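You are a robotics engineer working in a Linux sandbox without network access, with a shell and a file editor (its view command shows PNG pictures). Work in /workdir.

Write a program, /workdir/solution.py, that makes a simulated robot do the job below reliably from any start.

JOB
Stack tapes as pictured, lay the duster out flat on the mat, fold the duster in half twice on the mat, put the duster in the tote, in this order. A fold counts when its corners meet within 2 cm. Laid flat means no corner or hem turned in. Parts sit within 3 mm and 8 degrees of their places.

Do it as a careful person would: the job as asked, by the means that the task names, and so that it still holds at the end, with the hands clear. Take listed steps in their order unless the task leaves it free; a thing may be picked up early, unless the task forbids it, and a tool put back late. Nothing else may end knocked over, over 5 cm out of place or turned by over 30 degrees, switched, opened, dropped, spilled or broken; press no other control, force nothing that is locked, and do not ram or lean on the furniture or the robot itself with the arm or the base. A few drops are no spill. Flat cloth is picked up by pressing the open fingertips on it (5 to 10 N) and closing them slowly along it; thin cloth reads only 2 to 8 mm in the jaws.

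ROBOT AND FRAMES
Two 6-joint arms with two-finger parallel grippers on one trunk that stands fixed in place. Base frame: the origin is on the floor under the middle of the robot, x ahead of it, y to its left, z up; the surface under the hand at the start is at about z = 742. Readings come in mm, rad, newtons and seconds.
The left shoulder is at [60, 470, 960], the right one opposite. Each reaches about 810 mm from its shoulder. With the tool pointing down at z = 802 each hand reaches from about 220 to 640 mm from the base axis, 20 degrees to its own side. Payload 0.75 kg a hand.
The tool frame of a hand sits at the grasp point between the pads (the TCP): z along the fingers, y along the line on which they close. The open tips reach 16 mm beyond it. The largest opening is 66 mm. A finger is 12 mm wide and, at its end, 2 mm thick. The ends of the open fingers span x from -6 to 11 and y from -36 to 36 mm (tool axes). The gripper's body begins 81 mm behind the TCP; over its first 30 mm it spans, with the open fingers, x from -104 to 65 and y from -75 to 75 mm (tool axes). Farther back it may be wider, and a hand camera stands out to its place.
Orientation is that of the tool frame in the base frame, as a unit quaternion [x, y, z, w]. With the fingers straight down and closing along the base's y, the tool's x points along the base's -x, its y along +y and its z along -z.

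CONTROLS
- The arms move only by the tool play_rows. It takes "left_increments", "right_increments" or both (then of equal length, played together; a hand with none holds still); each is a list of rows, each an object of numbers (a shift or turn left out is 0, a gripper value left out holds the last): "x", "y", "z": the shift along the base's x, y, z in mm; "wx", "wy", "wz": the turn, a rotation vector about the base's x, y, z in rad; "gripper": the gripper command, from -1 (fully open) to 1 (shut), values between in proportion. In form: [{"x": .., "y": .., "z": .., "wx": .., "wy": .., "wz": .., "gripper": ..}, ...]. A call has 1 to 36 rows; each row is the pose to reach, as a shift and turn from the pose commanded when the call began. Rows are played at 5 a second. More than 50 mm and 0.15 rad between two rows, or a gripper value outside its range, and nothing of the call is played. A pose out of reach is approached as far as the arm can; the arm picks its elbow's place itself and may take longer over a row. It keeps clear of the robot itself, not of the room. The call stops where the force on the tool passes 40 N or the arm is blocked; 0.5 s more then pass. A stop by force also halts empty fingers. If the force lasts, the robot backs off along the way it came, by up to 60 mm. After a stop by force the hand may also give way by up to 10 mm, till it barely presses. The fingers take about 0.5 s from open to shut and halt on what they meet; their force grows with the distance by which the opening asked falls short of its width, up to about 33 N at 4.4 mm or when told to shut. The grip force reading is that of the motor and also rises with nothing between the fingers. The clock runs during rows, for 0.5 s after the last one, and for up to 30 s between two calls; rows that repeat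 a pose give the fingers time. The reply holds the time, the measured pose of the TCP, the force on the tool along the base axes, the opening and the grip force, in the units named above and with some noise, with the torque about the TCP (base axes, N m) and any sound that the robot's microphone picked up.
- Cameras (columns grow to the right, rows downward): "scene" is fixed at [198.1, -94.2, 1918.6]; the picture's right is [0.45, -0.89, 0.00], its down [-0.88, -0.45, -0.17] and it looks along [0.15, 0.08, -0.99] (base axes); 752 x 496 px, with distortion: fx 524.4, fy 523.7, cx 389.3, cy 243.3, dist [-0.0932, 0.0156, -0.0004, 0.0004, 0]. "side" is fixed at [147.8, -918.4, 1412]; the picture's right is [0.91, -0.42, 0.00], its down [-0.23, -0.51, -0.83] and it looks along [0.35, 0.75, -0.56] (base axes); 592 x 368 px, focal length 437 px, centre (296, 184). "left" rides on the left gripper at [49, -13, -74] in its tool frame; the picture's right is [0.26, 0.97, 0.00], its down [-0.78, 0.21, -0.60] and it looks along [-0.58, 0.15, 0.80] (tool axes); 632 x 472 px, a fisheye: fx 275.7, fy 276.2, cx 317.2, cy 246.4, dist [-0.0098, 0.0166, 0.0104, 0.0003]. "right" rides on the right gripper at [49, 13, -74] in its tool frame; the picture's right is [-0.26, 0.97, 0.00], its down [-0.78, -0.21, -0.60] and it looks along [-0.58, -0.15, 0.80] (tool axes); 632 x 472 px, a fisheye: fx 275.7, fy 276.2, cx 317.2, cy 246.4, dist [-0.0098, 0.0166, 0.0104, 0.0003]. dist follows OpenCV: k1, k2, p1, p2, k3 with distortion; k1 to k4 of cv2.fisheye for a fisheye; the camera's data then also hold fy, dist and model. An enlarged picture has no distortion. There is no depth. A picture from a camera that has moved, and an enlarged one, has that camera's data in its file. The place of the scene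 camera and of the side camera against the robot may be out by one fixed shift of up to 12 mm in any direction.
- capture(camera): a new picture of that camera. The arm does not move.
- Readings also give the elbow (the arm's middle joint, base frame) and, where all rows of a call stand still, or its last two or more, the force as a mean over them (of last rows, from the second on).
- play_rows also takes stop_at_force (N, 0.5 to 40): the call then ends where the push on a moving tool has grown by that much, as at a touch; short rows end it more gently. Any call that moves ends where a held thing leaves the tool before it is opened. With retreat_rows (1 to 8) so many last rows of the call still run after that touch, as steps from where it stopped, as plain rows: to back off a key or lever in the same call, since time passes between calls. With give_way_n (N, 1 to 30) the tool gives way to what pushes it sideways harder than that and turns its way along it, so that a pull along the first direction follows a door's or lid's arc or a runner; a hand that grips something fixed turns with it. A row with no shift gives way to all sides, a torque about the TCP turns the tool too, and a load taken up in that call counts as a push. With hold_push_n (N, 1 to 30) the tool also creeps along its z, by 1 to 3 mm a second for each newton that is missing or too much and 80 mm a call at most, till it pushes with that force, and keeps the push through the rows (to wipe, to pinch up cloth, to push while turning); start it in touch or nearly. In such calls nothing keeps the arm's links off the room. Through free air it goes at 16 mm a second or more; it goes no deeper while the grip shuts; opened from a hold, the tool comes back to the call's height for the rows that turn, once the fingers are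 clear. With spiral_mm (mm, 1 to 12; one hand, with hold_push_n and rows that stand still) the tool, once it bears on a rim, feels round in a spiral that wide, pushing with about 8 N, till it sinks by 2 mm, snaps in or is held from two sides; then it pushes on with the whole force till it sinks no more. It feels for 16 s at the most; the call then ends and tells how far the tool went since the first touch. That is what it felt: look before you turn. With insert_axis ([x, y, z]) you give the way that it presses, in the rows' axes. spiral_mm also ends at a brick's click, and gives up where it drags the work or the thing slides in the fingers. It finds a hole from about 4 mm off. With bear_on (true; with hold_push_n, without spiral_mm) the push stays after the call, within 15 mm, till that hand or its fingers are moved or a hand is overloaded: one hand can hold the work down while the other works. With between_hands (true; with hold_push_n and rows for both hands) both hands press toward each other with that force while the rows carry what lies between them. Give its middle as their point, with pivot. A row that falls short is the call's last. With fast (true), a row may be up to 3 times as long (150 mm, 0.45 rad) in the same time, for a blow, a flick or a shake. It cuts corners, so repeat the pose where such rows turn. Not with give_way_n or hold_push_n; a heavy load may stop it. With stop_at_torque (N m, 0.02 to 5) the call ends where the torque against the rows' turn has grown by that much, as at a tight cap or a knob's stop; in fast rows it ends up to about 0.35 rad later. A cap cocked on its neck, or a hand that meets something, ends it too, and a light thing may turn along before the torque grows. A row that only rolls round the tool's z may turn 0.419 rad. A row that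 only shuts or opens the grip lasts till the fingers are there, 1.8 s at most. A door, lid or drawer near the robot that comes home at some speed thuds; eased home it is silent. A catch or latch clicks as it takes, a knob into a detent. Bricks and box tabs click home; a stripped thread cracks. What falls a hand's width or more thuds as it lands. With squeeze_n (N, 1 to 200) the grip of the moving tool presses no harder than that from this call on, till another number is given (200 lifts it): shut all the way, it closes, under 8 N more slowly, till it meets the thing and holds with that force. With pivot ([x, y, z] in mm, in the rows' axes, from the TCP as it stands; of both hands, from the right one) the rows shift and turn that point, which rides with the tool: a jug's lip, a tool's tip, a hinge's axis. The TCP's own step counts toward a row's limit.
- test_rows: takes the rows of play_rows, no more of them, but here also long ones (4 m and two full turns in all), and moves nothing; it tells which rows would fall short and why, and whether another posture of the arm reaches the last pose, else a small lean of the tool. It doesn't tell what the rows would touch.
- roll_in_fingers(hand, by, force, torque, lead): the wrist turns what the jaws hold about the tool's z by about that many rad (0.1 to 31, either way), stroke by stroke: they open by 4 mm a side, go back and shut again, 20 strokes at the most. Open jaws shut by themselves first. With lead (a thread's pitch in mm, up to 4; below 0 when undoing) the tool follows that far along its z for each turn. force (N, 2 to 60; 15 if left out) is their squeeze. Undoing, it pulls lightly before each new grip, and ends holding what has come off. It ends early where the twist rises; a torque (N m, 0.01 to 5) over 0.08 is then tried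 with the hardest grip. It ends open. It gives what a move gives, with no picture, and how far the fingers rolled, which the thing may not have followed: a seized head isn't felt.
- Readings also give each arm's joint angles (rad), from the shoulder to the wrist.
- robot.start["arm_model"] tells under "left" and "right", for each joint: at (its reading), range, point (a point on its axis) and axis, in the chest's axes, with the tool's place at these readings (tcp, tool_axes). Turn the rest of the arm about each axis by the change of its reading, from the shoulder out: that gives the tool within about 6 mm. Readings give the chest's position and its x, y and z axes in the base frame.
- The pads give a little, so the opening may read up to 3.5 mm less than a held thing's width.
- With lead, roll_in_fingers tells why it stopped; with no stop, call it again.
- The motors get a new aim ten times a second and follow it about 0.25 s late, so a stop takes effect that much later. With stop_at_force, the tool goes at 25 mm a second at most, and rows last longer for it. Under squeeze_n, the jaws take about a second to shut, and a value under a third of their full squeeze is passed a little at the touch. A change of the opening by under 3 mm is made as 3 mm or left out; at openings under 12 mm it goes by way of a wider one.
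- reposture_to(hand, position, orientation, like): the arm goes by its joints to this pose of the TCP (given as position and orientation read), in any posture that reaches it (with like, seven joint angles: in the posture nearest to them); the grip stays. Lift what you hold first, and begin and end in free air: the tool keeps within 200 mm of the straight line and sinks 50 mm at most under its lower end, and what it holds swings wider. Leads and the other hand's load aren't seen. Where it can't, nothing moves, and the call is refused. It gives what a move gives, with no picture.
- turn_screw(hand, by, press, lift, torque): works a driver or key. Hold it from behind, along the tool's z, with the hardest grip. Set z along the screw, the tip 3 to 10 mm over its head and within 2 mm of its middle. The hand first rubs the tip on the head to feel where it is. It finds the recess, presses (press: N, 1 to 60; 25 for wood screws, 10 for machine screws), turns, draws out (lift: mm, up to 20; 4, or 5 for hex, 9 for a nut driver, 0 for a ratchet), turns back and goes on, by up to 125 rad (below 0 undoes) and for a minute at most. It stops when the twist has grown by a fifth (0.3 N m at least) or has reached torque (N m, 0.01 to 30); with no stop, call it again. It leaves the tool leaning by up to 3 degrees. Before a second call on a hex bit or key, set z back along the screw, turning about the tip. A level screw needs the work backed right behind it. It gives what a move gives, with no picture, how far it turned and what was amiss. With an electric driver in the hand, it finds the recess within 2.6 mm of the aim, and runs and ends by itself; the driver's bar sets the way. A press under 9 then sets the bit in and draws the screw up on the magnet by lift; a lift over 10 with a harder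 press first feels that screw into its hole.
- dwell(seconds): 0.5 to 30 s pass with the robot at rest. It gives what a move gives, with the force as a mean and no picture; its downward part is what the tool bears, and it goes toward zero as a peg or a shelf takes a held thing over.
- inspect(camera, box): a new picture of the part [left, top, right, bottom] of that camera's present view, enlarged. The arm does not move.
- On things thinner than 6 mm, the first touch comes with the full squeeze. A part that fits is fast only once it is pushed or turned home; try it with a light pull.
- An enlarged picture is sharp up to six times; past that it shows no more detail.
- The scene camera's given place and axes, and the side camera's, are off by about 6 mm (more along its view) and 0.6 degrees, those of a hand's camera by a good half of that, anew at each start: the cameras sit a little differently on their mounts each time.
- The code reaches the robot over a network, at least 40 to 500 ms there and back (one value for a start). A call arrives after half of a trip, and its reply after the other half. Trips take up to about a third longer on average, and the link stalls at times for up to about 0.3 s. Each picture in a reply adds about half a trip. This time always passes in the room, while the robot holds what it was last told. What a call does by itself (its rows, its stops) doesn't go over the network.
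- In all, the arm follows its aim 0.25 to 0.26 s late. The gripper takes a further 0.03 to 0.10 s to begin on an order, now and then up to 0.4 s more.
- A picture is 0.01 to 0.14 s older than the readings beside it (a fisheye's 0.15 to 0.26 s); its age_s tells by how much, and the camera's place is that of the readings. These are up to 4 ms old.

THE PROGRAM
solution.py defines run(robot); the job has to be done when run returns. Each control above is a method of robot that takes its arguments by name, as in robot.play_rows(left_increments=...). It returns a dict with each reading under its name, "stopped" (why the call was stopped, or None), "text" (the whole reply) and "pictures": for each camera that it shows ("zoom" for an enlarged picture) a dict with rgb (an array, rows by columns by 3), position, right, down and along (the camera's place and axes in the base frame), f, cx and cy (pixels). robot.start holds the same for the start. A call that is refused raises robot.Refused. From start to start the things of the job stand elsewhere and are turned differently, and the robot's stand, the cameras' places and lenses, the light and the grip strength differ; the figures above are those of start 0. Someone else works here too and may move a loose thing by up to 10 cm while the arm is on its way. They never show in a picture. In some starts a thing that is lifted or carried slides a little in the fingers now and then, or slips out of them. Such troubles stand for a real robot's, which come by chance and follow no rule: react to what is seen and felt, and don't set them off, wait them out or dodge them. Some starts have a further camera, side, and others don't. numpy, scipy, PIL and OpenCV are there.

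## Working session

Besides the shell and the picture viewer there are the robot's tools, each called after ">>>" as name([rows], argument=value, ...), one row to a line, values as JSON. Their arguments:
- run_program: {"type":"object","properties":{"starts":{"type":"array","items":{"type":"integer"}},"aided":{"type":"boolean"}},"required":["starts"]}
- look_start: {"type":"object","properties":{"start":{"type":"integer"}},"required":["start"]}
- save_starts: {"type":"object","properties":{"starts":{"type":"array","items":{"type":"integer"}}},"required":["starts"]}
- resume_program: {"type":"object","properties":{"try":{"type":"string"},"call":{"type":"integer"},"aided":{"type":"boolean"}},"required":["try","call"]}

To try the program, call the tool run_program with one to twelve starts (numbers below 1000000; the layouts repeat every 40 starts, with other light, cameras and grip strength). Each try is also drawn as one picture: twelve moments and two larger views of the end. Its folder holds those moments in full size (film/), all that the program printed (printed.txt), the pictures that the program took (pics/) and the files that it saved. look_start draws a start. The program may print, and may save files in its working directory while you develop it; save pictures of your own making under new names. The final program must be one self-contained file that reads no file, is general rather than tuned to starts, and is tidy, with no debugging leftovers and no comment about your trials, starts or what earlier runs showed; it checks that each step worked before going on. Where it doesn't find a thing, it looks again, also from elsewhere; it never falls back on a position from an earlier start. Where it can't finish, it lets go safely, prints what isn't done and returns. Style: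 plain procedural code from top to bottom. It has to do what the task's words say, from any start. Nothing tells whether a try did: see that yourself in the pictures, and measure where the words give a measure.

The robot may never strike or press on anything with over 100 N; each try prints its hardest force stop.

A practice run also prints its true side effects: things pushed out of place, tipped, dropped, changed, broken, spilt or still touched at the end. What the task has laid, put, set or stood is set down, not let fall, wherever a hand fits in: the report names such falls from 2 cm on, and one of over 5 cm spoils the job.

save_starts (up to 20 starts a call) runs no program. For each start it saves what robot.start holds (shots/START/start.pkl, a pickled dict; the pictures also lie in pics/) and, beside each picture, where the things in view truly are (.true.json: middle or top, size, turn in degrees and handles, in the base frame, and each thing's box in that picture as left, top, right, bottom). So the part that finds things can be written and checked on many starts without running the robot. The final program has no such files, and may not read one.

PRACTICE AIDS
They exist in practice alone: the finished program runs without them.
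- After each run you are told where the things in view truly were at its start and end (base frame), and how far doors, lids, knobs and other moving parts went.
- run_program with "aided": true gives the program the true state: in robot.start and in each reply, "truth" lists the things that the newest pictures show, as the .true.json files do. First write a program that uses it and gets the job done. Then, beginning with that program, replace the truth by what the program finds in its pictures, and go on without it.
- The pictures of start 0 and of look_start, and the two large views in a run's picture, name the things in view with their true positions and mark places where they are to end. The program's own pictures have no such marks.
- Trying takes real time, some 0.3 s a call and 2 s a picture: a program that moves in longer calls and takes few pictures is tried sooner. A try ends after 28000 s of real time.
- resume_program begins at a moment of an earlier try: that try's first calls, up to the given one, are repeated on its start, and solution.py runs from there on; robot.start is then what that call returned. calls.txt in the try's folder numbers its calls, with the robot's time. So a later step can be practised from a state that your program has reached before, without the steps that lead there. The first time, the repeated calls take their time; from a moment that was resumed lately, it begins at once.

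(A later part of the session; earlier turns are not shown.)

View /workdir/tmp/m.png

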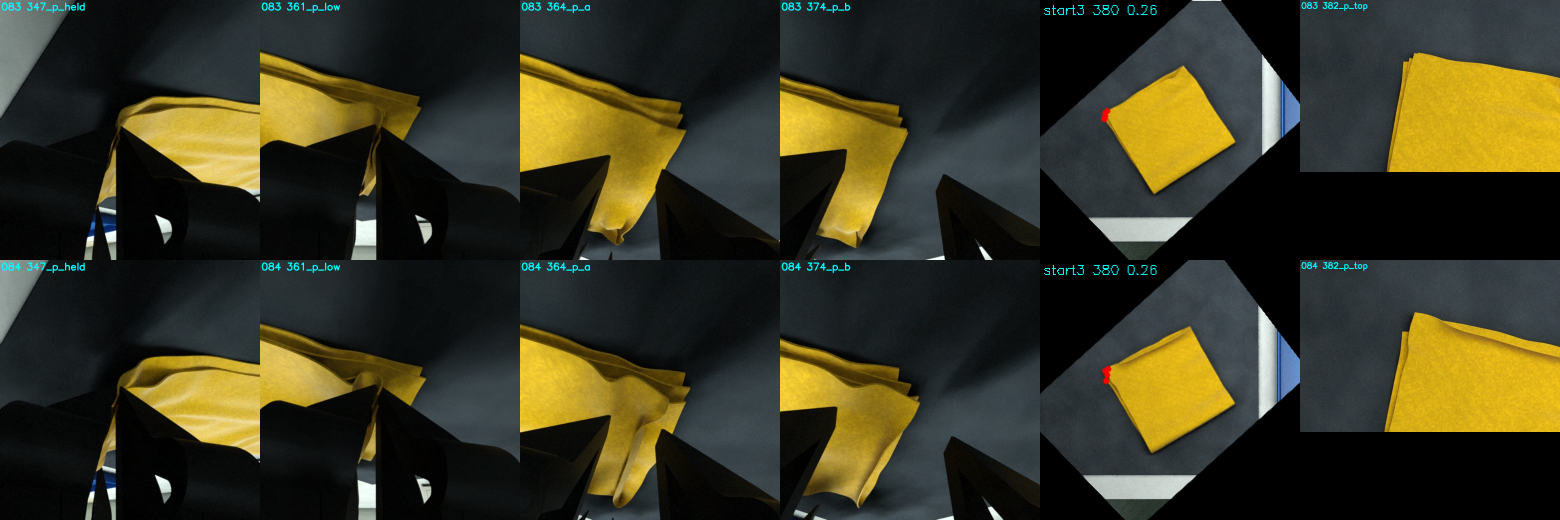

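```bash
cd /workdir; ls; wc -l src/*.py; cat mk.sh; cat full.py; cat exp.py
```

```text
__pycache__
an1.py
an2.py
an3.py
an4.py
an5.py
an6.py
chk.py
e2.py
exp.py
full.py
lib0.py
mk.sh
mont.py
pics
r.sh
runs
s.sh
seq.sh
shots
solution.py
src
src_046
src_061
src_067
src_080
start0
t.sh
t1.py
t2.py
t3.py
t4.py
t5.py
t6.py
tmp
v.py
v2.py
viewc.py
vis0.py
vp.py
    43 src/a_head.py
   173 src/b_geom.py
   221 src/c_arm.py
   186 src/d_calib.py
   113 src/dev.py
   350 src/e_tapes.py
   178 src/f_cloth.py
   283 src/g_grip.py
   223 src/h_spread.py
   343 src/i_fold.py
  2113 total
#!/bin/bash
cd /workdir; cat src/[a-z]_*.py src/dev.py ${1:-exp.py} > solution.py; python3 -m py_compile solution.py; date
@guarded
def run(robot):
    DEV['rng'] = rng = np.random.default_rng(int(abs(robot.start['left_position'][0]) * 10)); DEV['patpics'] = False
    begin(robot); calibrate(); cal_report()
    for level in range(4): stack_tape(level)
    DEV['steps'] = 26; s = SIDE[open_hand()]
    while time.time() - DEV['t0'] < 1700:
        DEV['first'] = int(rng.integers(2))
        o = lay_flat(); note_weave(o); tc('FLAT')
        below = fold_once(o)
        if not below: continue
        o = see_duster()[1]; yaw = hem_yaw(below)
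        tops = {h: top_corner(o, yaw + SIDE[h] * 0.75 * np.pi, 'near', MAT_Z + 5) for h in HANDS}
        note('REP seen', {h: None if tops[h] is None else (fold_axes() @ (tops[h] - below[h])).round() for h in HANDS})
        ok = is_folded(o, DUSTER_SIDE); note('F1 ok', ok); f1_report('F1')
        if not ok: continue
        DEV['inset2'] = int(rng.choice([10, 16])); DEV['tote_span'] = int(rng.choice([44, 60])); note('VARI', DEV['inset2'], DEV['tote_span'])
        below = fold_again(o)
        if below is False: continue
        o = see_duster()[1]; top = top_corner(o, s * (FOLD_SKEW + np.pi / 4), 'far', MAT_Z + 9)
        note('REP seen', None if top is None else (fold_axes() @ (top - below)).round())
        ok = is_folded(o, DUSTER_SIDE / 2); note('F2 ok', ok); f2_report('F2')
        if not ok: continue
        see_tote()
        for k in range(3):
            note('tote', put_in_tote(o)); o = see_duster()[1]; is_folded(o, DUSTER_SIDE / 2); top_corner(o, s * np.pi / 4, 'far', MAT_Z + 11); f2_report('END')
        if time.time() - DEV['t0'] < 1700: take_from_tote(o)
@guarded
def run(robot):
    V = [dict(sweep=28, tab=4), dict(sweep=36, tab=4), dict(sweep=24, tab=4)][variant()]; DEV.update(V)
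    load_state(robot, '/workdir/runs/079_start3/319_state.pkl'); note('VARI', V); DEV['top'] = [0, 1]
    o = see_duster()[1]; f1_report('F1')
    below = fold_again(o)
    o = see_duster()[1]; f2_report('F2'); top_corner(o, SIDE[open_hand()] * (FOLD_SKEW + np.pi / 4), 'far', MAT_Z + 9)
```

```bash
cd /workdir; cat src/a_head.py src/b_geom.py src/c_arm.py
```

```text
"""Stack four tape rolls on the tote's peg, spread the duster, fold it twice and put it in the tote.

Lengths are mm, angles rad. A pose is a pair (position, rotation matrix). The mat is the common
reference: the scene camera and both arms are calibrated against its edges, and all places below
are in that frame unless they are called "read" (as the motors report them).
"""
import cv2
import numpy as np
from scipy.ndimage import gaussian_filter1d, map_coordinates
from scipy.optimize import least_squares, minimize
from scipy.spatial.transform import Rotation

HANDS = ("left", "right")
OTHER = {"left": "right", "right": "left"}
SIDE = {"left": 1.0, "right": -1.0}
UP = np.array([0.0, 0.0, 1.0])

TABLE_Z, MAT_Z = 740.0, 742.0
MAT_HALF = np.array([180.0, 190.0])
TOTE_HALF, TOTE_FLOOR_Z, TOTE_RIM_Z = np.array([160.0, 115.0]), 744.0, 765.0
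PEG_OFFSET, PEG_TOP_Z, PEG_TOP_RADIUS = 116.0, 824.0, 11.3
TAPE_ORDER = ("black", "red", "green", "yellow")        # from the bottom up, as the leaflet pictures it
TAPE_RADIUS, TAPE_HEIGHT, CORE_RADIUS = 29.0, 19.0, 17.6
DUSTER_SIDE, TWILL_PITCH = 316.0, 13.7  # the pitch of the weave's diagonal ribs is taken along a hem
UPPER_ARM, FOREARM, WRIST_TO_TCP = 305.9, 300.0, 199.7
OPENING = 66.0
BODY_FRONT_X, BODY_TOP_Z = 175.0, 835.0
GRIPPER_HULL = np.array([(x, side * y, z) for side in (-1, 1) for x, y, z in
                         ((65, 78, -81), (-20, 78, -81), (-109, 35, -81), (75, 20, -70), (10, 55, -55), (60, 60, -150))])
GRIP_SPAN, GRIP_MARGIN = 36.0, 8.0      # the opening for cloth, and how far outside its edge the outer finger lands
INSET = 30                              # a hem is held this far from its corner, which a grip would leave curled
TAB = 15.0                              # how far a held edge falls beyond the fingers when they let go
PLEAT, HANG = 48.0, 272.0               # a pleat takes up the cloth this far from a hem, and so much hangs below it
FOLD_SKEW = 0.6                         # how far the folded duster's long side is turned from straight ahead
TIP = np.array([5.0, 0.0, 16.0])        # midway between the fingertips, in the tool frame

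state = {}


class Unfinished(Exception):
    """A step cannot be completed."""


# ---------------------------------------------------------------- geometry

def unit(v):
    v = np.asarray(v, float)
    return v / np.maximum(np.linalg.norm(v, axis=-1, keepdims=True), 1e-9)


def norm(v):
    return np.linalg.norm(v, axis=-1)


def turn(rotvec):
    return cv2.Rodrigues(np.asarray(rotvec, float))[0]


def turn_between(start, end):
    return Rotation.from_matrix(end @ start.T).as_rotvec()


def wrap(angle, period=2 * np.pi):
    return (angle + period / 2) % period - period / 2


def bearing(v):
    return np.arctan2(v[1], v[0])


def heading(yaw):
    return np.array([np.cos(yaw), np.sin(yaw)])


def across(v):
    """The plane vector turned a quarter turn to the left."""
    return np.array([-v[1], v[0]])


def at(xy, z):
    return np.array([xy[0], xy[1], z], float)


def tool(yaw, lean=0.0, toward=None):
    """Fingers pointing down and closing across the bearing yaw, then leaned toward a bearing (yaw if none)."""
    upright = np.column_stack([at(-heading(yaw), 0), at(across(heading(yaw)), 0), -UP])
    return turn(at(-lean * across(heading(yaw if toward is None else toward)), 0)) @ upright


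def tilt_of(rotation):
    """The rotation vector by which a tool leans from pointing straight down."""
    axis = np.cross(-UP, rotation[:, 2])
    return unit(axis) * np.arctan2(norm(axis), -rotation[2, 2])


def yaw_of(rotation):
    """The yaw of a tool rotation once its lean is taken out."""
    return bearing(-(turn(-tilt_of(rotation)) @ rotation)[:2, 0])


def tip_pose(point, rotation):
    """The tool pose that has its fingertips at point."""
    return np.asarray(point, float) - rotation @ TIP, rotation


def line(start, end, count):
    return list(np.linspace(start, end, count + 1)[1:])


def blend(start, end, share):
    return (start[0] + share * (end[0] - start[0]),
            turn(share * turn_between(start[1], end[1])) @ start[1])


# ---------------------------------------------------------------- cameras

def given_pose(pic):
    u, _, v = np.linalg.svd(np.column_stack([pic["right"], pic["down"], pic["along"]]))
    return np.array(pic["position"], float), u @ v


def project(pic, points, pose=None):
    """Pixels at which points appear."""
    place, axes = pose or pic["pose"]
    x, y, z = ((np.atleast_2d(points) - place) @ axes).T
    if pic.get("model") == "fisheye":
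        radius = np.maximum(np.hypot(x, y), 1e-9)
        angle = np.arctan2(radius, z)
        scale = angle * np.polyval(np.r_[pic["dist"][::-1], 1], angle ** 2) / radius
        x, y = x * scale, y * scale
    else:
        x, y = x / np.maximum(z, 1), y / np.maximum(z, 1)
        if "dist" in pic:
            k1, k2, p1, p2, k3 = pic["dist"]
            r2 = np.minimum(x * x + y * y, 2.0)
            scale = 1 + r2 * (k1 + r2 * (k2 + r2 * k3))
            x, y = (x * scale + 2 * p1 * x * y + p2 * (r2 + 2 * x * x),
                    y * scale + 2 * p2 * x * y + p1 * (r2 + 2 * y * y))
    return np.column_stack([pic["f"] * x + pic["cx"], pic.get("fy", pic["f"]) * y + pic["cy"]])


def sample(image, pixels):
    """Values of a one-channel image at pixels (..., 2); NaN outside it."""
    return map_coordinates(image, [pixels[..., 1], pixels[..., 0]], order=1, cval=np.nan)


def smooth(image, sigma):
    return cv2.GaussianBlur(image.astype(np.float32), (0, 0), sigma)


def plan_view(pic, middle, half, z, step):
    """The picture redrawn on the level z: rows run along x, columns along y, step mm a pixel.

    Returns the colours (negative where the picture ends) and the place of pixel (0, 0)."""
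    half = np.broadcast_to(half, 2)
    origin = np.asarray(middle, float)[:2] - half
    x, y = np.meshgrid(*[origin[i] + step * np.arange(int(2 * half[i] / step) + 1) for i in (0, 1)], indexing="ij")
    pixels = project(pic, np.column_stack([x.ravel(), y.ravel(), np.full(x.size, z)]))
    pixels = pixels.reshape(*x.shape, 2).astype(np.float32)
    colours = cv2.remap(pic["rgb"].astype(np.float32), pixels, None, cv2.INTER_LINEAR, borderValue=(-1, -1, -1))
    return colours, origin


def edge_normals(pic, points, tangents, outward, pose):
    """Pixels of points on an edge and the picture's unit normals there, pointing outward."""
    pixels = project(pic, points, pose)
    along = unit(project(pic, points + 0.1 * tangents, pose) - pixels)
    normals = np.column_stack([along[:, 1], -along[:, 0]])
    sense = np.sign(((project(pic, points + 0.1 * outward, pose) - pixels) * normals).sum(1))
    return pixels, normals * sense[:, None]


def strongest_steps(pixels, normals, width, strength):
    """Where, within width pixels along each normal, strength(lines of pixels) peaks, and how high."""
    offsets = np.arange(-width - 3, width + 3.01, 0.5)
    score = np.nan_to_num(strength(pixels[:, None] + offsets[None, :, None] * normals[:, None]))
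    best = np.clip(score.argmax(1), 1, score.shape[1] - 2)
    before, peak, after = (score[np.arange(len(best)), best + i] for i in (-1, 0, 1))
    shift = np.clip(0.5 * (before - after) / np.minimum(before - 2 * peak + after, -1e-6), -1, 1)
    return pixels + (offsets[6:-6][best] + 0.5 * shift)[:, None] * normals, peak


def rise(values):
    """The growth over one pixel along the lines that strongest_steps samples."""
    return values[:, 7:-5] - values[:, 5:-7]


def edge_misfit(pic, edge, pose):
    points, pixels, normals = edge
    return ((project(pic, points, pose) - pixels) * normals).sum(1)


def look(camera):
    """A new picture, with the camera's calibrated pose under "pose"."""
    pic = dict(state["robot"].capture(camera=camera)["pictures"][camera])
    if camera in HANDS:
        pic["given"], pic["read"] = given_pose(pic), read_pose(camera)
        pic["joints"] = joint_axes(camera, pic["read"])
        pic["pose"] = hand_camera_pose(pic, state["errors"][camera])
    else:
        pic["pose"] = state.get("scene_pose") or given_pose(pic)
    return pic


def look_closely(middle, radius):
    """An enlarged scene picture of all that lies within radius of the point middle."""
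    scene = state["scene"]
    ring = [middle + at(radius * heading(a), 0) for a in np.linspace(0, 2 * np.pi, 16)]
    pixels = project(scene, np.array(ring))
    size = scene["rgb"].shape[1::-1]
    box = np.r_[np.clip(pixels.min(0), 0, size), np.clip(pixels.max(0), 0, size)]
    pic = dict(state["robot"].inspect(camera="scene", box=[int(v) for v in box])["pictures"]["zoom"])
    pic["pose"] = state["scene_pose"]
    return pic


# ---------------------------------------------------------------- the arms

def read_pose(hand):
    reading = state["reading"]
    return (np.array(reading[hand + "_position"], float),
            Rotation.from_quat(reading[hand + "_orientation"]).as_matrix())


def grip_width(hand):
    return state["reading"][hand + "_grip_width"]


def upper_arm_angles(hand, pose):
    """Wrist place from the shoulder and the upper arm's angle over the level, elbow up."""
    wrist = pose[0] - WRIST_TO_TCP * pose[1][:, 2] - state["shoulder"][hand]
    span = norm(wrist)
    bend = np.arccos(np.clip((UPPER_ARM ** 2 + span ** 2 - FOREARM ** 2) / (2 * UPPER_ARM * span), -1, 1))
    return wrist, np.arcsin(wrist[2] / span) + bend


def joint_axes(hand, pose):
    """A point on each joint's axis and the axis, from the shoulder out."""
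    shoulder = state["shoulder"][hand]
    wrist, slope = upper_arm_angles(hand, pose)
    out = unit(wrist[:2])
    level = at(across(out), 0)
    elbow = UPPER_ARM * at(np.cos(slope) * out, np.sin(slope))
    forearm = unit(wrist - elbow)
    pitch = unit(np.cross(forearm, pose[1][:, 2]) + 0.01 * level)
    return [(shoulder, UP), (shoulder, level), (shoulder + elbow, level), (shoulder + wrist, forearm),
            (shoulder + wrist, pitch * np.sign(pitch @ level)), (shoulder + wrist, pose[1][:, 2])]


def arm_error(joints, errors):
    """The rigid move (rotation, shift) from where the hand is read to where it is.

    errors: six joint offsets, the turn and shift of the arm's foot, the shift and turn of the camera."""
    rotation, shift = np.eye(3), np.zeros(3)
    turns = [(point, axis * angle) for (point, axis), angle in zip(joints, errors[:6])]
    for point, rotvec in turns[::-1] + [(joints[0][0], errors[6:9])]:
        step = turn(rotvec)
        rotation, shift = step @ rotation, step @ (shift - point) + point
    return rotation, shift + errors[9:12]


def mounted(pose, errors):
    return pose[0] + pose[1] @ errors[12:15], pose[1] @ turn(errors[15:18])


def hand_camera_pose(pic, errors):
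    rotation, shift = arm_error(pic["joints"], errors)
    place, axes = mounted(pic["given"], errors)
    return rotation @ place + shift, rotation @ axes


def where(hand):
    """The hand's true pose."""
    pose = read_pose(hand)
    rotation, shift = arm_error(joint_axes(hand, pose), state["errors"][hand])
    return rotation @ pose[0] + shift, rotation @ pose[1]


def tip(hand):
    place, rotation = where(hand)
    return place + rotation @ TIP


def as_read(hand, pose):
    """What the motors read when the hand is truly at pose."""
    guess = pose
    for _ in range(2):
        rotation, shift = arm_error(joint_axes(hand, guess), state["errors"][hand])
        guess = rotation.T @ (pose[0] - shift), rotation.T @ pose[1]
    return guess


def in_reach(hand, pose, spare=0.0):
    wrist, slope = upper_arm_angles(hand, as_read(hand, pose))
    return 170 < norm(wrist[:2]) and norm(wrist) < 588 - spare and slope > 0.19


def outward(hand, point):
    """The bearing of point from the hand's shoulder."""
    return bearing(np.asarray(point)[:2] - state["shoulder"][hand][:2])


def least_lean(hand, point, yaw, toward=None, most=0.8, spare=0.0):
    """The smallest lean with which the fingertips reach point, or None."""
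    for lean in np.arange(0, most + 0.01, 0.04):
        if in_reach(hand, tip_pose(point, tool(yaw, lean, toward)), spare):
            return lean
    return None


def leaning(hand, point, rotation):
    """The pose with the fingertips at point in this rotation, leaned outward as far as it takes to reach."""
    axis = at(-across(heading(outward(hand, point))), 0)
    for lean in np.arange(0, 1.3, 0.04):
        pose = tip_pose(point, turn(lean * axis) @ rotation)
        if in_reach(hand, pose, 4):
            break
    return pose


def reaching(hand, point, yaw=None, lean=0.0):
    """The pose with the fingertips at point that leans outward by lean, or by as much more as it takes."""
    toward = outward(hand, point)
    return leaning(hand, point, tool(toward if yaw is None else yaw, lean, toward))


# ---------------------------------------------------------------- moving

def grip_value(width):
    return float(np.clip(1 - 2 * width / OPENING, -1, 1))


def bent(hand, pose):
    """The read pose, drawn in where it would stretch the elbow straight."""
    wrist = upper_arm_angles(hand, pose)[0]
    return pose[0] - max(0.0, norm(wrist) - 597) * unit(wrist), pose[1]


def play(paths, widths=None, **options):
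    """Play the paths (hand: one true pose a row). widths: hand: opening, one for all rows or one a row."""
    count = len(next(iter(paths.values())))
    rows = []
    for index in range(count):
        last = rows[-1][1] if rows else state["aim"]
        poses = {hand: bent(hand, as_read(hand, path[index])) for hand, path in paths.items()}
        parts = 1 + int(max(max(norm(poses[hand][0] - last[hand][0]) / 49, norm(turn_between(last[hand][1], poses[hand][1])) / 0.147)
                            for hand in paths))
        rows += [(index, {hand: blend(last[hand], poses[hand], (part + 1) / parts) for hand in paths}) for part in range(parts)]
    for first in range(0, len(rows), 36):
        arguments = {hand + "_increments": [] for hand in paths}
        for index, poses in rows[first:first + 36]:
            for hand, pose in poses.items():
                place, rotation = state["aim"][hand]
                row = dict(zip(("x", "y", "z", "wx", "wy", "wz"), np.r_[pose[0] - place, turn_between(rotation, pose[1])].tolist()))
                if widths and hand in widths:
                    row["gripper"] = grip_value(np.broadcast_to(widths[hand], count)[index])
                arguments[hand + "_increments"].append(row)
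        state["reading"] = state["robot"].play_rows(**arguments, **options)
        stopped = state["reading"]["stopped"] or "out of reach" in state["reading"]["text"]
        for hand in paths:
            state["aim"][hand] = read_pose(hand) if stopped or "hold_push_n" in options else poses[hand]
        if stopped:
            return False
    return True


def aimed(hand):
    """The true pose that the hand was last sent to."""
    pose = state["aim"][hand]
    rotation, shift = arm_error(joint_axes(hand, pose), state["errors"][hand])
    return rotation @ pose[0] + shift, rotation @ pose[1]


def move(routes, step=35.0, rest=0, widths=None, **options):
    """Take the hands through their poses (hand: list of poses) together, step mm a row at most.

    The wrist turns the way that keeps it off its end stops."""
    def spelled_out(hand, pose):
        ahead = outward(hand, pose[0])
        return np.r_[pose[0], tilt_of(pose[1]), ahead + wrap(yaw_of(pose[1]) - ahead)]

    paths = {hand: [spelled_out(hand, aimed(hand))] for hand in routes}
    for leg in range(max(len(route) for route in routes.values())):
        ends = {hand: spelled_out(hand, route[min(leg, len(route) - 1)]) for hand, route in routes.items()}
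        ways = [ends[hand] - paths[hand][-1] for hand in routes]
        count = int(max(max(norm(way[:3]) / step, norm(way[3:]) / 0.12) for way in ways)) + 1
        for hand in routes:
            paths[hand] += line(paths[hand][-1], ends[hand], count)
    return play({hand: [(row[:3], turn(row[3:6]) @ tool(row[6])) for row in path[1:] + path[-1:] * rest]
                 for hand, path in paths.items()}, widths, **options)


def trust_reading(hand, share=1.0):
    """Take the hand's present lag behind its command as lasting, so that the next move makes up for it."""
    state["aim"][hand] = blend(state["aim"][hand], read_pose(hand), share)


def settle(poses, tolerance=1.5, height_tolerance=4.0, tries=4):
    """Correct the hands (hand: pose) until friction leaves them close to these poses."""
    for _ in range(tries):
        off = {hand: where(hand)[0] - pose[0] for hand, pose in poses.items()}
        late = [hand for hand in poses if norm(off[hand][:2]) > tolerance or abs(off[hand][2]) > height_tolerance]
        if not late:
            break
        for hand in late:
            trust_reading(hand)
        move({hand: [poses[hand]] for hand in late}, rest=1)


def set_grip(widths, rows=2, **options):
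    return play({hand: [aimed(hand)] * rows for hand in widths}, widths, **options)


def raised(pose, height):
    return pose[0] + height * UP, pose[1]


def parked(hand):
    """A pose beside the work, out of the scene camera's way."""
    return np.array([300.0, 540.0 * SIDE[hand] - 40, 1000.0]), tool(0.0)


def park(hands=HANDS):
    routes = {}
    for hand in hands:
        place, rotation = aimed(hand)
        if norm(place - parked(hand)[0]) > 40:
            over = place + rotation @ TIP
            clear = reaching(hand, at(over, max(over[2], 890)), yaw_of(rotation))
            routes[hand] = [clear, parked(hand)]
    close = norm(tip("left") - tip("right")) < 420
    for group in [[hand] for hand in sorted(routes, key=lambda hand: tip(hand)[0])] if close else [list(routes)] * bool(routes):
        move({hand: routes[hand] for hand in group}, step=45, widths={hand: OPENING for hand in group})
        for hand in group:
            trust_reading(hand, 0.7)
```

```bash
cd /workdir; cat src/f_cloth.py src/g_grip.py
```

```text
# ---------------------------------------------------------------- seeing the duster

def yellowness(colours):
    red, green, blue = np.moveaxis(colours, -1, 0)
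    return (np.minimum(red, 1.15 * green) - blue) / (np.maximum(red, green) + 20) * (green > 0.5 * red)


def cloth_outline(pic, middle, half, z=MAT_Z + 2, least_area=6000):
    """The outline of the largest yellow patch, anticlockwise with a point every mm, or None."""
    colours, origin = plan_view(pic, middle, half, z, 1.0)
    mask = (smooth(yellowness(colours), 0.8) > 0.3).astype(np.uint8)
    mask = cv2.morphologyEx(mask, cv2.MORPH_OPEN, np.ones((3, 3), np.uint8))
    contours = cv2.findContours(mask, cv2.RETR_EXTERNAL, cv2.CHAIN_APPROX_NONE)[0]
    if not contours or max(map(cv2.contourArea, contours)) < least_area:
        return None
    points = max(contours, key=cv2.contourArea)[:, 0, ::-1] + origin
    if cv2.contourArea(points.astype(np.float32), True) < 0:
        points = points[::-1]
    points = gaussian_filter1d(points, 1.2, axis=0, mode="wrap")
    closed = np.vstack([points, points[:1]])
    run = np.r_[0, np.cumsum(norm(np.diff(closed, axis=0)))]
    return np.column_stack([np.interp(np.arange(0, run[-1], 1.0), run, closed[:, i]) for i in (0, 1)])


def see_duster(idle=HANDS):
    """Take the idle hands out of the view; a close picture of the duster and its outline."""
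    park(idle)
    for camera in ("scene", "scene", "left", "right"):
        rough = cloth_outline(look(camera), on_mat(0, 60), (280, 600))
        if rough is None:
            continue
        middle = (rough.min(0) + rough.max(0)) / 2
        radius = norm(rough - middle).max() + 25
        pic = look_closely(at(middle, MAT_Z), radius)
        outline = cloth_outline(pic, middle, radius)
        if outline is not None:
            log_cloth(pic, outline)  # DEV
            return pic, outline
    raise Unfinished("the duster was not found")


def openness(outline):
    """The share of the whole duster's area that the outline holds."""
    return cv2.contourArea(outline.astype(np.float32)) / DUSTER_SIDE ** 2


def angles_along(outline, span):
    """The inner angle at each point of the outline, between the points span mm before and after it."""
    before, after = np.roll(outline, span, 0) - outline, np.roll(outline, -span, 0) - outline
    return (bearing(before.T) - bearing(after.T)) % (2 * np.pi)


def hem_likeness(pic, outline):
    """How much each point of the outline looks like a bare hem, from 0 to 1.

    Unlike most folds a hem runs straight, has no shading along its rim and cuts the twill at 45 degrees."""
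    inward = across(unit(np.roll(outline, -6, 0) - np.roll(outline, 6, 0)).T).T
    places = outline[:, None] + np.arange(2, 21)[:, None] * inward[:, None]
    pixels = project(pic, np.insert(places.reshape(-1, 2), 2, MAT_Z + 2, axis=1)).reshape(places.shape)
    strip = np.log(np.nan_to_num(sample(pic["rgb"][..., :2].sum(2, dtype=float), pixels)) + 5)
    shading = np.ptp(gaussian_filter1d(strip[:, :9], 6, axis=0, mode="wrap"), axis=1)
    ripple = (smooth(strip, 1) - smooth(strip, 3))[:, 1:]
    ripple /= np.sqrt(smooth(ripple ** 2, 4) + 0.005 ** 2)
    run, depth = np.indices(ripple.shape)
    waves = [np.exp(2j * np.pi * (run + slope * depth) / TWILL_PITCH) for slope in (-1, 1)]
    twill = np.max([abs(gaussian_filter1d((ripple * wave).mean(1), 13, mode="wrap")) for wave in waves], axis=0)
    bend = angles_along(outline, 10) - np.pi
    return gaussian_filter1d(np.exp(-(shading / 0.065) ** 2 - (bend / 0.35) ** 2) * np.minimum(twill / 0.16, 1), 5, mode="wrap")


def stretch(outline, first, last):
    """The part of the outline from one index to another."""
    return np.roll(outline, -first, 0)[:(last - first) % len(outline) + 1]


def bulge(points):
    """How far points stray from the line between the first and the last."""
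    return abs((points - points[0]) @ across(unit(points[-1] - points[0]))).max()


def fit_box(outline):
    """The corners, anticlockwise, where the four main sides of a roughly oblong outline meet."""
    corners = cv2.boxPoints(cv2.minAreaRect(outline.astype(np.float32))).astype(float)
    corners = corners if cv2.contourArea(corners.astype(np.float32), True) > 0 else corners[::-1]
    for _ in range(2):
        ends = [norm(outline - corner).argmin() for corner in corners]
        lines = []
        for first, last in zip(ends, np.roll(ends, -1)):
            side = stretch(outline, first, last)
            side = side[len(side) // 7:len(side) - len(side) // 7]
            if len(side) < 20:
                return corners
            lines.append(cv2.fitLine(side.astype(np.float32), cv2.DIST_HUBER, 0, 0.01, 0.01).reshape(2, 2))
        for k in range(4):
            (way, point), (next_way, next_point) = lines[k - 1], lines[k]
            if abs(across(next_way) @ way) > 0.5:
                corners[k] = point + way * (across(next_way) @ (next_point - point)) / (across(next_way) @ way)
    return corners


def depths_in(outline, corners):
    """How deep each point of the outline lies within the polygon with these corners."""
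    return np.array([cv2.pointPolygonTest(corners.astype(np.float32), (float(x), float(y)), True) for x, y in outline])


def box_misfit(outline, corners):
    """How far the outline stays from each corner, and how far it strays from the sides."""
    return np.array([norm(outline - corner).min() for corner in corners]), abs(depths_in(outline, corners)).max()


def from_mat(points):
    """Places in the mat's own axes."""
    middle, yaw = state["mat"]
    return (np.asarray(points)[..., :2] - middle) @ np.array([heading(yaw), across(heading(yaw))]).T


def sides_of(corners):
    return norm(np.roll(corners, -1, 0) - corners)


def overhang(points):
    """How far points lie outside the mat."""
    return (abs(from_mat(points)) - MAT_HALF).max()


def lies_flat(outline, tolerance):
    """Whether the outline is the whole square on the mat, with every corner out."""
    corners = fit_box(outline)
    gaps, stray = box_misfit(outline, corners)
    note('flat? open %.3f' % openness(outline), 'sides', sides_of(corners), 'gaps', gaps, 'stray %.1f' % stray, 'at', from_mat(corners).round().tolist())  # DEV
    return (openness(outline) > 0.98 - tolerance / 600 and sides_of(corners).min() > DUSTER_SIDE - 4 - 0.6 * tolerance
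            and max(*gaps, stray) < tolerance and overhang(corners) < 8)


def weave_at(pic, corner, axes, reach, z):
    """The cloth's fine speckle round a corner, a pixel a mm along two axes from -reach to 50 + reach."""
    steps = np.arange(-reach, 50 + reach, 0.5)
    places = corner + steps[:, None, None] * axes[0] + steps[None, :, None] * axes[1]
    pixels = project(pic, np.insert(places.reshape(-1, 2), 2, z, axis=1)).reshape(places.shape).astype(np.float32)
    colours = cv2.remap(pic["rgb"].astype(np.float32), pixels, None, cv2.INTER_LINEAR)
    shade = smooth(np.log(colours[..., :2].sum(2) + 5), 1.0)[::2, ::2]
    cloth = cv2.erode((yellowness(colours)[::2, ::2] > 0.3).astype(np.float32), np.ones((5, 5), np.uint8))
    return np.clip(shade - smooth(shade * cloth, 2.2) / np.maximum(smooth(cloth, 2.2), 1e-3), -0.03, 0.03) * cloth


def inward_axes(corners, index):
    """The directions of the two sides that leave a box's corner, at right angles."""
    first = unit(unit(corners[(index + 1) % 4] - corners[index]) - across(unit(corners[index - 1] - corners[index])))
    return np.array([first, across(first)])


def note_weave(outline):
    """Note the speckle at the flat duster's corners, by which they are known when they lie on other layers."""
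    corners = fit_box(outline)
    weaves = [weave_at(look_closely(at(corners[i] + 25 * inward_axes(corners, i).sum(0), MAT_Z), 65), corners[i], inward_axes(corners, i), 0, MAT_Z + 2)
              for i in np.argsort(from_mat(corners)[:, 0])]
    state["weave"] = dict(near=weaves[:2], far=weaves[2:])


def top_corner(outline, towards, hem, z):
    """Where the top layer has a corner of the flat duster's near or far hem, at the outline's corner that lies towards a bearing; or None."""
    corners, reach = fit_box(outline), 36
    index = np.argmax(corners @ heading(towards))
    corner, axes = corners[index], inward_axes(corners, index)
    pic = look_closely(at(corner + 25 * axes.sum(0), MAT_Z), 75)
    best = (0.0,)
    for angle in np.radians(np.arange(-15, 16, 3)):
        turned = axes @ np.array([heading(angle), across(heading(angle))])
        view = weave_at(pic, corner, turned, reach, z)
        for weave in state["weave"][hem] + [weave.T for weave in state["weave"][hem]]:
            score = cv2.matchTemplate(view[10:, 10:], np.ascontiguousarray(weave[10:, 10:]), cv2.TM_CCORR_NORMED)
            if score.max() > best[0]:
                best = score.max(), corner + (np.array(np.unravel_index(score.argmax(), score.shape)) - reach) @ turned
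                r, c = np.unravel_index(score.argmax(), score.shape); fine = cv2.matchTemplate(view[r:r + 28, c:c + 28], np.ascontiguousarray(weave[4:24, 4:24]), cv2.TM_CCORR_NORMED).max()  # DEV
    keep_pic('p_top', pic, corner=corner, axes=axes, weave=state['weave'], hem=hem); note('top corner', hem, 'score %.2f fine %.2f' % (best[0], fine), from_mat(best[1]), 'box', from_mat(corner))  # DEV
    return best[1] if best[0] > 0.33 else None


# ---------------------------------------------------------------- taking hold of the duster

def clear_of_body(pose):
    """Whether the gripper keeps clear of the plate on which the arms stand."""
    points = pose[0] + GRIPPER_HULL @ pose[1].T
    return not ((points[:, 0] < BODY_FRONT_X + 18) & (points[:, 2] < BODY_TOP_Z + 12)).any()


def parting_lean(span):
    """How far two hands lean toward each other so that their bodies keep apart with the fingertips span apart."""
    return np.interp(span, (120, 240), (0.55, 0))


def keep_apart(left, right):
    """Whether the grippers at these poses leave a gap between them."""
    axis = at(unit((left[0] - right[0])[:2]), 0)
    return ((left[0] + GRIPPER_HULL @ left[1].T) @ axis).min() > ((right[0] + GRIPPER_HULL @ right[1].T) @ axis).max() + 8


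def nearest():
    """The least x on the mat at which a hem can be taken, clear of the robot's body and of the mat's rim."""
    return max(-154, BODY_FRONT_X + 105 - state["mat"][0][0])


def spot_at(outline, index, freedom=0.8):
    """A place just inside the outline, the bearing that leads inward there, and how far a grip may turn from it."""
    point, before, after = (outline[(index + step) % len(outline)] for step in (0, -28, 28))
    inward = across(unit(unit(after - point) + unit(point - before)))
    return point + (17 if freedom > 0.6 else 10) * inward, bearing(inward), freedom


def plan_grip(hand, outline, spot, inside=GRIP_SPAN / 2 - GRIP_MARGIN, least=0.0):
    """The best way for the hand to take the cloth at a spot: (cost, place, rotation, inward direction), or None.

    The place lies inside mm within the edge, and the hand leans by least or more."""
    anchor, middle, freedom = spot
    polygon, options = outline.astype(np.float32), []
    for angle in middle + np.linspace(-freedom, freedom, 9):
        way = heading(angle)
        depth = next((d for d in range(40) if cv2.pointPolygonTest(polygon, tuple(anchor - d * way), False) < 0), 40)
        place = anchor + (inside - depth) * way
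        yaw = outward(hand, place) + wrap(angle + np.pi / 2 - outward(hand, place), np.pi)
        lean = least_lean(hand, at(place, MAT_Z), yaw, most=0.72, spare=12)
        lean = lean if lean is None else max(lean, least)
        on_table = from_mat(place)[0] > -MAT_HALF[0] - 5
        if lean is not None and on_table and clear_of_body(tip_pose(at(place, MAT_Z), turn(at(-0.08 * across(way), 0)) @ tool(yaw, lean))):
            options.append((lean + 0.4 * abs(angle - middle), place, tool(yaw, lean), way))
    return min(options, key=lambda option: option[0]) if options else None


def holds_cloth(hands):
    return all(1.0 < grip_width(hand) < 20 for hand in hands)


def roll_of(hand):
    """The slope of the line between the two fingertips."""
    return np.arcsin(where(hand)[1][2, 1])


def press(rolls, push, rows=3):
    """Press the fingertips on the cloth at these slopes; returns each hand's slope and height."""
    paths = {}
    for hand, roll in rolls.items():
        place, rotation = aimed(hand)
        axis = unit(np.cross(rotation[:, 1], UP))
        paths[hand] = [tip_pose(place + rotation @ TIP, turn(np.clip(roll - roll_of(hand), -0.14, 0.14) * axis) @ rotation)] * rows
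    play(paths, hold_push_n=push, insert_axis=[0, 0, -1])
    return {hand: np.array([roll_of(hand), tip(hand)[2]]) for hand in rolls}


def bed_fingers(hands, push=7.0):
    """Rock the pressing hands to find the slope at which they sink lowest, where both fingertips bear."""
    rolls = {hand: 0.0 for hand in hands}
    press(rolls, push, 7)
    for _ in range(2):
        up, down = (press({hand: rolls[hand] + rock for hand in hands}, push) for rock in (0.065, -0.065))
        shifts = {hand: (up[hand][0] + down[hand][0]) / 2 - (up[hand][1] - down[hand][1]) / grip_width(hand) - rolls[hand] for hand in hands}
        rolls = {hand: rolls[hand] + np.clip(shifts[hand], -0.07, 0.07) for hand in hands}
        note('bed', {h: (np.degrees([up[h][0], down[h][0], rolls[h]]).round(1).tolist(), round(float(up[h][1]), 2), round(float(down[h][1]), 2)) for h in hands})  # DEV
        if max(map(abs, shifts.values())) < 0.04:
            break
    for _ in range(3):
        press(rolls, push)
        if max(abs(roll_of(hand) - rolls[hand]) for hand in hands) < 0.01:
            break


def hover(grips, opening):
    """Bring the fingertips over their places (hand: (xy, rotation))."""
    routes = {}
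    for hand, (xy, rotation) in grips.items():
        above = at(xy - 90 * rotation[:2, 2], MAT_Z + 150)
        routes[hand] = [leaning(hand, above, rotation), leaning(hand, at(xy, MAT_Z + 60), rotation)]
    return move(routes, rest=1, widths={hand: opening for hand in grips})


def touch_down(grips):
    """Lower the fingertips onto their places (hand: (xy, rotation)) and bed them; tells whether they got there."""
    for height in (32, 15, 1):
        for hand in grips:
            trust_reading(hand)
        if not move({hand: [tip_pose(at(xy, MAT_Z + height), rotation)] for hand, (xy, rotation) in grips.items()}, step=12):
            return False
    for hand in grips: show(hand, 'near %s' % (tip(hand) - at(grips[hand][0], MAT_Z)))  # DEV
    bed_fingers(grips)
    return True


def shut_and_lift(hands):
    """Shut the fingers and raise the hands clear; tells whether every hand has the cloth."""
    set_grip({hand: 0.0 for hand in hands}, 1)
    move({hand: [leaning(hand, aimed(hand)[0] + aimed(hand)[1] @ TIP + 45 * UP, aimed(hand)[1])] for hand in hands}, step=12, rest=1)
    for hand in hands:
        trust_reading(hand)
        show(hand, 'lifted')  # DEV
    return holds_cloth(hands)


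def pinch_up(hands):
    """Close the pressing fingers slowly, which gathers the top layer, and lift."""
    for _ in range(4):
        start = max(map(grip_width, hands)) - 4
        openings = np.linspace(max(start, 12), 12, max(1, round((start - 7) / 5)))
        if play({hand: [aimed(hand)] * len(openings) for hand in hands}, {hand: openings for hand in hands}):
            break
        play({hand: [aimed(hand)] * 4 for hand in hands}, hold_push_n=7, insert_axis=[0, 0, -1])
    for hand in hands: show(hand, 'pinched')  # DEV
    return shut_and_lift(hands)


def outer_finger(hand, way):
    """The tip of the finger that lies against the direction way."""
    closing = where(hand)[1][:, 1]
    return tip(hand) - np.sign(closing[:2] @ way) * grip_width(hand) / 2 * closing


def scissor(ways, travels, steps):
    """Press with each hand's finger that lies against its direction and move it by the hand's travel.

    Each step gives the share of that travel, the opening and the roll that lifts the other finger."""
    starts = {hand: (outer_finger(hand, way), where(hand)[1]) for hand, way in ways.items()}
    trace = {hand: [] for hand in ways}  # DEV
    for share, opening, roll in steps:
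        paths = {}
        for hand, way in ways.items():
            start, rotation = starts[hand]
            rolled = turn(at(-roll * across(way), 0)) @ rotation
            finger = at(start[:2] + share * travels[hand], outer_finger(hand, way)[2])
            paths[hand] = [leaning(hand, finger + np.sign(rolled[:2, 1] @ way) * opening / 2 * rolled[:, 1], rolled)] * 3
        play(paths, {hand: opening for hand in ways}, hold_push_n=4, insert_axis=[0, 0, -1])
        for hand, way in ways.items(): d = outer_finger(hand, way) - starts[hand][0]; e = d[:2] - share * travels[hand]; trace[hand].append('%.0f/%.0f/%.0f' % (e @ way, e @ across(way), d[2]))  # DEV
    note('swept', {h: ' '.join(t) for h, t in trace.items()})  # DEV


def sweep_up(inward, span):
    """While one finger pins the cloth, the other sweeps up every layer of its edge (hand: direction into the cloth); then lift."""
    scissor(inward, {hand: (span - 8) * way for hand, way in inward.items()}, line((0, span, 0), (1, 12, 0.12), 6))
    return shut_and_lift(inward)


def draw_out(goals, way):
    """Let go of a pleat beside a hem: the outer fingers press on its flap and draw it against way, to goals (hand: xy)."""
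    play({hand: [aimed(hand)] * 5 for hand in goals}, hold_push_n=4, insert_axis=[0, 0, -1])
    scissor({hand: way for hand in goals}, {hand: goal - outer_finger(hand, way)[:2] for hand, goal in goals.items()},
            [(share, opening, 0.12) for share, opening in ((0.05, 12), (0.2, 17), (0.45, 25), (0.7, 30), (0.9, 30), (1, 30), (1, 30))])
    for hand in goals: snap(hand, 'drawn' + hand, (170, 90, 490, 330)) if DEV.get('pics') else 0  # DEV
    move({hand: [shifted(hand, 0, 60)] for hand in goals}, 15)


def take(plans, sweep=None):
    """Carry out planned grips (hand: plan), by a pinch or by a sweep that wide; tells whether every hand has the cloth."""
    grips = {hand: plan[1:3] for hand, plan in plans.items()}
    note('take', {h: (from_mat(p[1]).round().tolist(), round(float(np.degrees(bearing(p[3])))), round(float(norm(tilt_of(p[2]))), 2)) for h, p in plans.items()}, sweep)  # DEV
    held = (hover(grips, sweep or GRIP_SPAN) and touch_down(grips)
            and (sweep_up({hand: plan[3] for hand, plan in plans.items()}, sweep) if sweep else pinch_up(plans)))
    state["missed"] = [] if held else state["missed"] + [plan[1] for plan in plans.values()]
    return held


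def shifted(hand, by, height):
    """The hand's pose with the fingertips moved by a plane vector and set to a height over the mat."""
    place, rotation = aimed(hand)
    return tip_pose(at((place + rotation @ TIP)[:2] + by, MAT_Z + height), rotation)


def slide(goals):
    """Draw the top layer along under the pressing fingertips until they are at goals (hand: xy)."""
    for _ in range(4):
        rest = {hand: goal - tip(hand)[:2] for hand, goal in goals.items()}
        longest = max(map(norm, rest.values()))
        if longest < 2:
            break
        shares = np.minimum(np.arange(1, longest / 6 + 2) * 6 / longest, 1)
        if not play({hand: [shifted(hand, share * rest[hand], tip(hand)[2] - MAT_Z) for share in shares] for hand in goals},
                    hold_push_n=DEV.get('push', 3), insert_axis=[0, 0, -1]):
            break


def come_down(grips, ways):
    """Bring the shut fingertips down on places (hand: (xy, rotation)), aslant along ways; tells whether they got there."""
    for height, lead in ((50, 7), (24, 7), (13, 7), (2, 0)):
        over = {hand: (xy - lead * unit(ways[hand]), rotation) for hand, (xy, rotation) in grips.items()}
        if not (hover(over, 0) if height == 50 else move({hand: [tip_pose(at(xy, MAT_Z + height), rotation)] for hand, (xy, rotation) in over.items()}, 8)):
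            return False
        for hand in grips:
            trust_reading(hand, height > 20)
    return True


def stroke(ways, length, roll=0.04):
    """Press the shut fingers down and open them: one pins the cloth while the other strokes it along the hand's way."""
    play({hand: [aimed(hand)] * 5 for hand in ways}, hold_push_n=4, insert_axis=[0, 0, -1])
    scissor(ways, {hand: np.zeros(2) for hand in ways}, line((0, 0, roll), (0, length, roll), 5))
    move({hand: [shifted(hand, 0, 60)] for hand in ways}, 15)


def pat(grips, draws, goals):
    """Flatten the cloth at places (hand: (xy, rotation)) with shut fingers, then draw these spots to goals.

    The fingertips first go on by draws (hand: plane vector), so that a curled edge trails behind them."""
    if not come_down(grips, draws):
        return
    play({hand: [aimed(hand)] * 3 for hand in grips}, hold_push_n=DEV.get('push', 3), insert_axis=[0, 0, -1])
    landed = {hand: tip(hand)[:2] - grips[hand][0] for hand in grips}
    z0 = {hand: round(tip(hand)[2] - MAT_Z, 1) for hand in grips}  # DEV
    slide({hand: grips[hand][0] + landed[hand] + draws[hand] for hand in grips})
    z1 = {hand: round(tip(hand)[2] - MAT_Z, 1) for hand in grips}  # DEV
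    for hand in grips: snap(hand, 'pat', (190, 110, 450, 310)) if DEV.get('patpics') else 0  # DEV
    slide({hand: goals[hand] + landed[hand] for hand in grips})
    for hand in grips: note('patted', hand, 'landed', landed[hand], 'miss', tip(hand)[:2] - goals[hand] - landed[hand], 'z', z0[hand], z1[hand], round(tip(hand)[2] - MAT_Z, 1))  # DEV
    move({hand: [shifted(hand, 0, 50)] for hand in grips}, 15)


def hand_yaw(hand):
    """The hand's yaw, counted from its arm's bearing so that it tells how far the wrist is wound."""
    place, rotation = aimed(hand)
    return outward(hand, place) + wrap(yaw_of(rotation) - outward(hand, place))


def carry(routes, yaws, step=25.0, rest=0):
    """Take the fingertips through points (hand: list), turning the hands evenly to yaws; tells whether they still hold."""
    poses = {}
    for hand, points in routes.items():
        start = hand_yaw(hand)
        poses[hand] = []
        for index, point in enumerate(points):
            twist = np.clip(start + (index + 1) / len(points) * (yaws[hand] - start) - outward(hand, point), -2.6, 2.6)
            gap = (routes.get(OTHER[hand], points)[index] - point)[:2]
            rotation = tool(outward(hand, point) + twist, parting_lean(norm(gap)) * (len(routes) > 1), bearing(gap))
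            poses[hand].append(leaning(hand, point, rotation))
    move(poses, step, rest)
    return holds_cloth(routes)


def release(hands=HANDS):
    """Open the fingers slowly and draw the hands back, up and apart."""
    openings = np.linspace(14, 30, 3)
    play({hand: [aimed(hand)] * len(openings) for hand in hands}, {hand: openings for hand in hands})
    routes = {}
    for hand in hands:
        place, rotation = aimed(hand)
        point = place + rotation @ TIP
        away = 45 * unit((point - tip(OTHER[hand]))[:2]) * (len(hands) > 1)
        routes[hand] = [leaning(hand, point + 60 * UP, rotation), leaning(hand, point + at(away - 70 * rotation[:2, 2], 130), rotation)]
    move(routes, 20)


def give_up(hands=HANDS):
    """Set down whatever the hands still hold and let go of it."""
    note('GIVE UP', {h: grip_width(h) for h in hands})  # DEV
    holding = [hand for hand in hands if 0.3 < grip_width(hand) < 20 and tip(hand)[2] > MAT_Z + 15]
    empty = [hand for hand in hands if hand not in holding]
    if empty:
        release(empty)
    if holding:
        park(empty)
        middle = np.mean([tip(hand) for hand in holding], axis=0)
        shift = at((on_mat(nearest() + 80, 0)[0], 0) - middle[:2], 0) * (middle[2] > MAT_Z + 100)
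        carry({hand: [tip(hand) + shift, at(tip(hand) + shift, MAT_Z + 18)] for hand in holding}, {hand: hand_yaw(hand) for hand in holding})
        release(holding)
    return False
```

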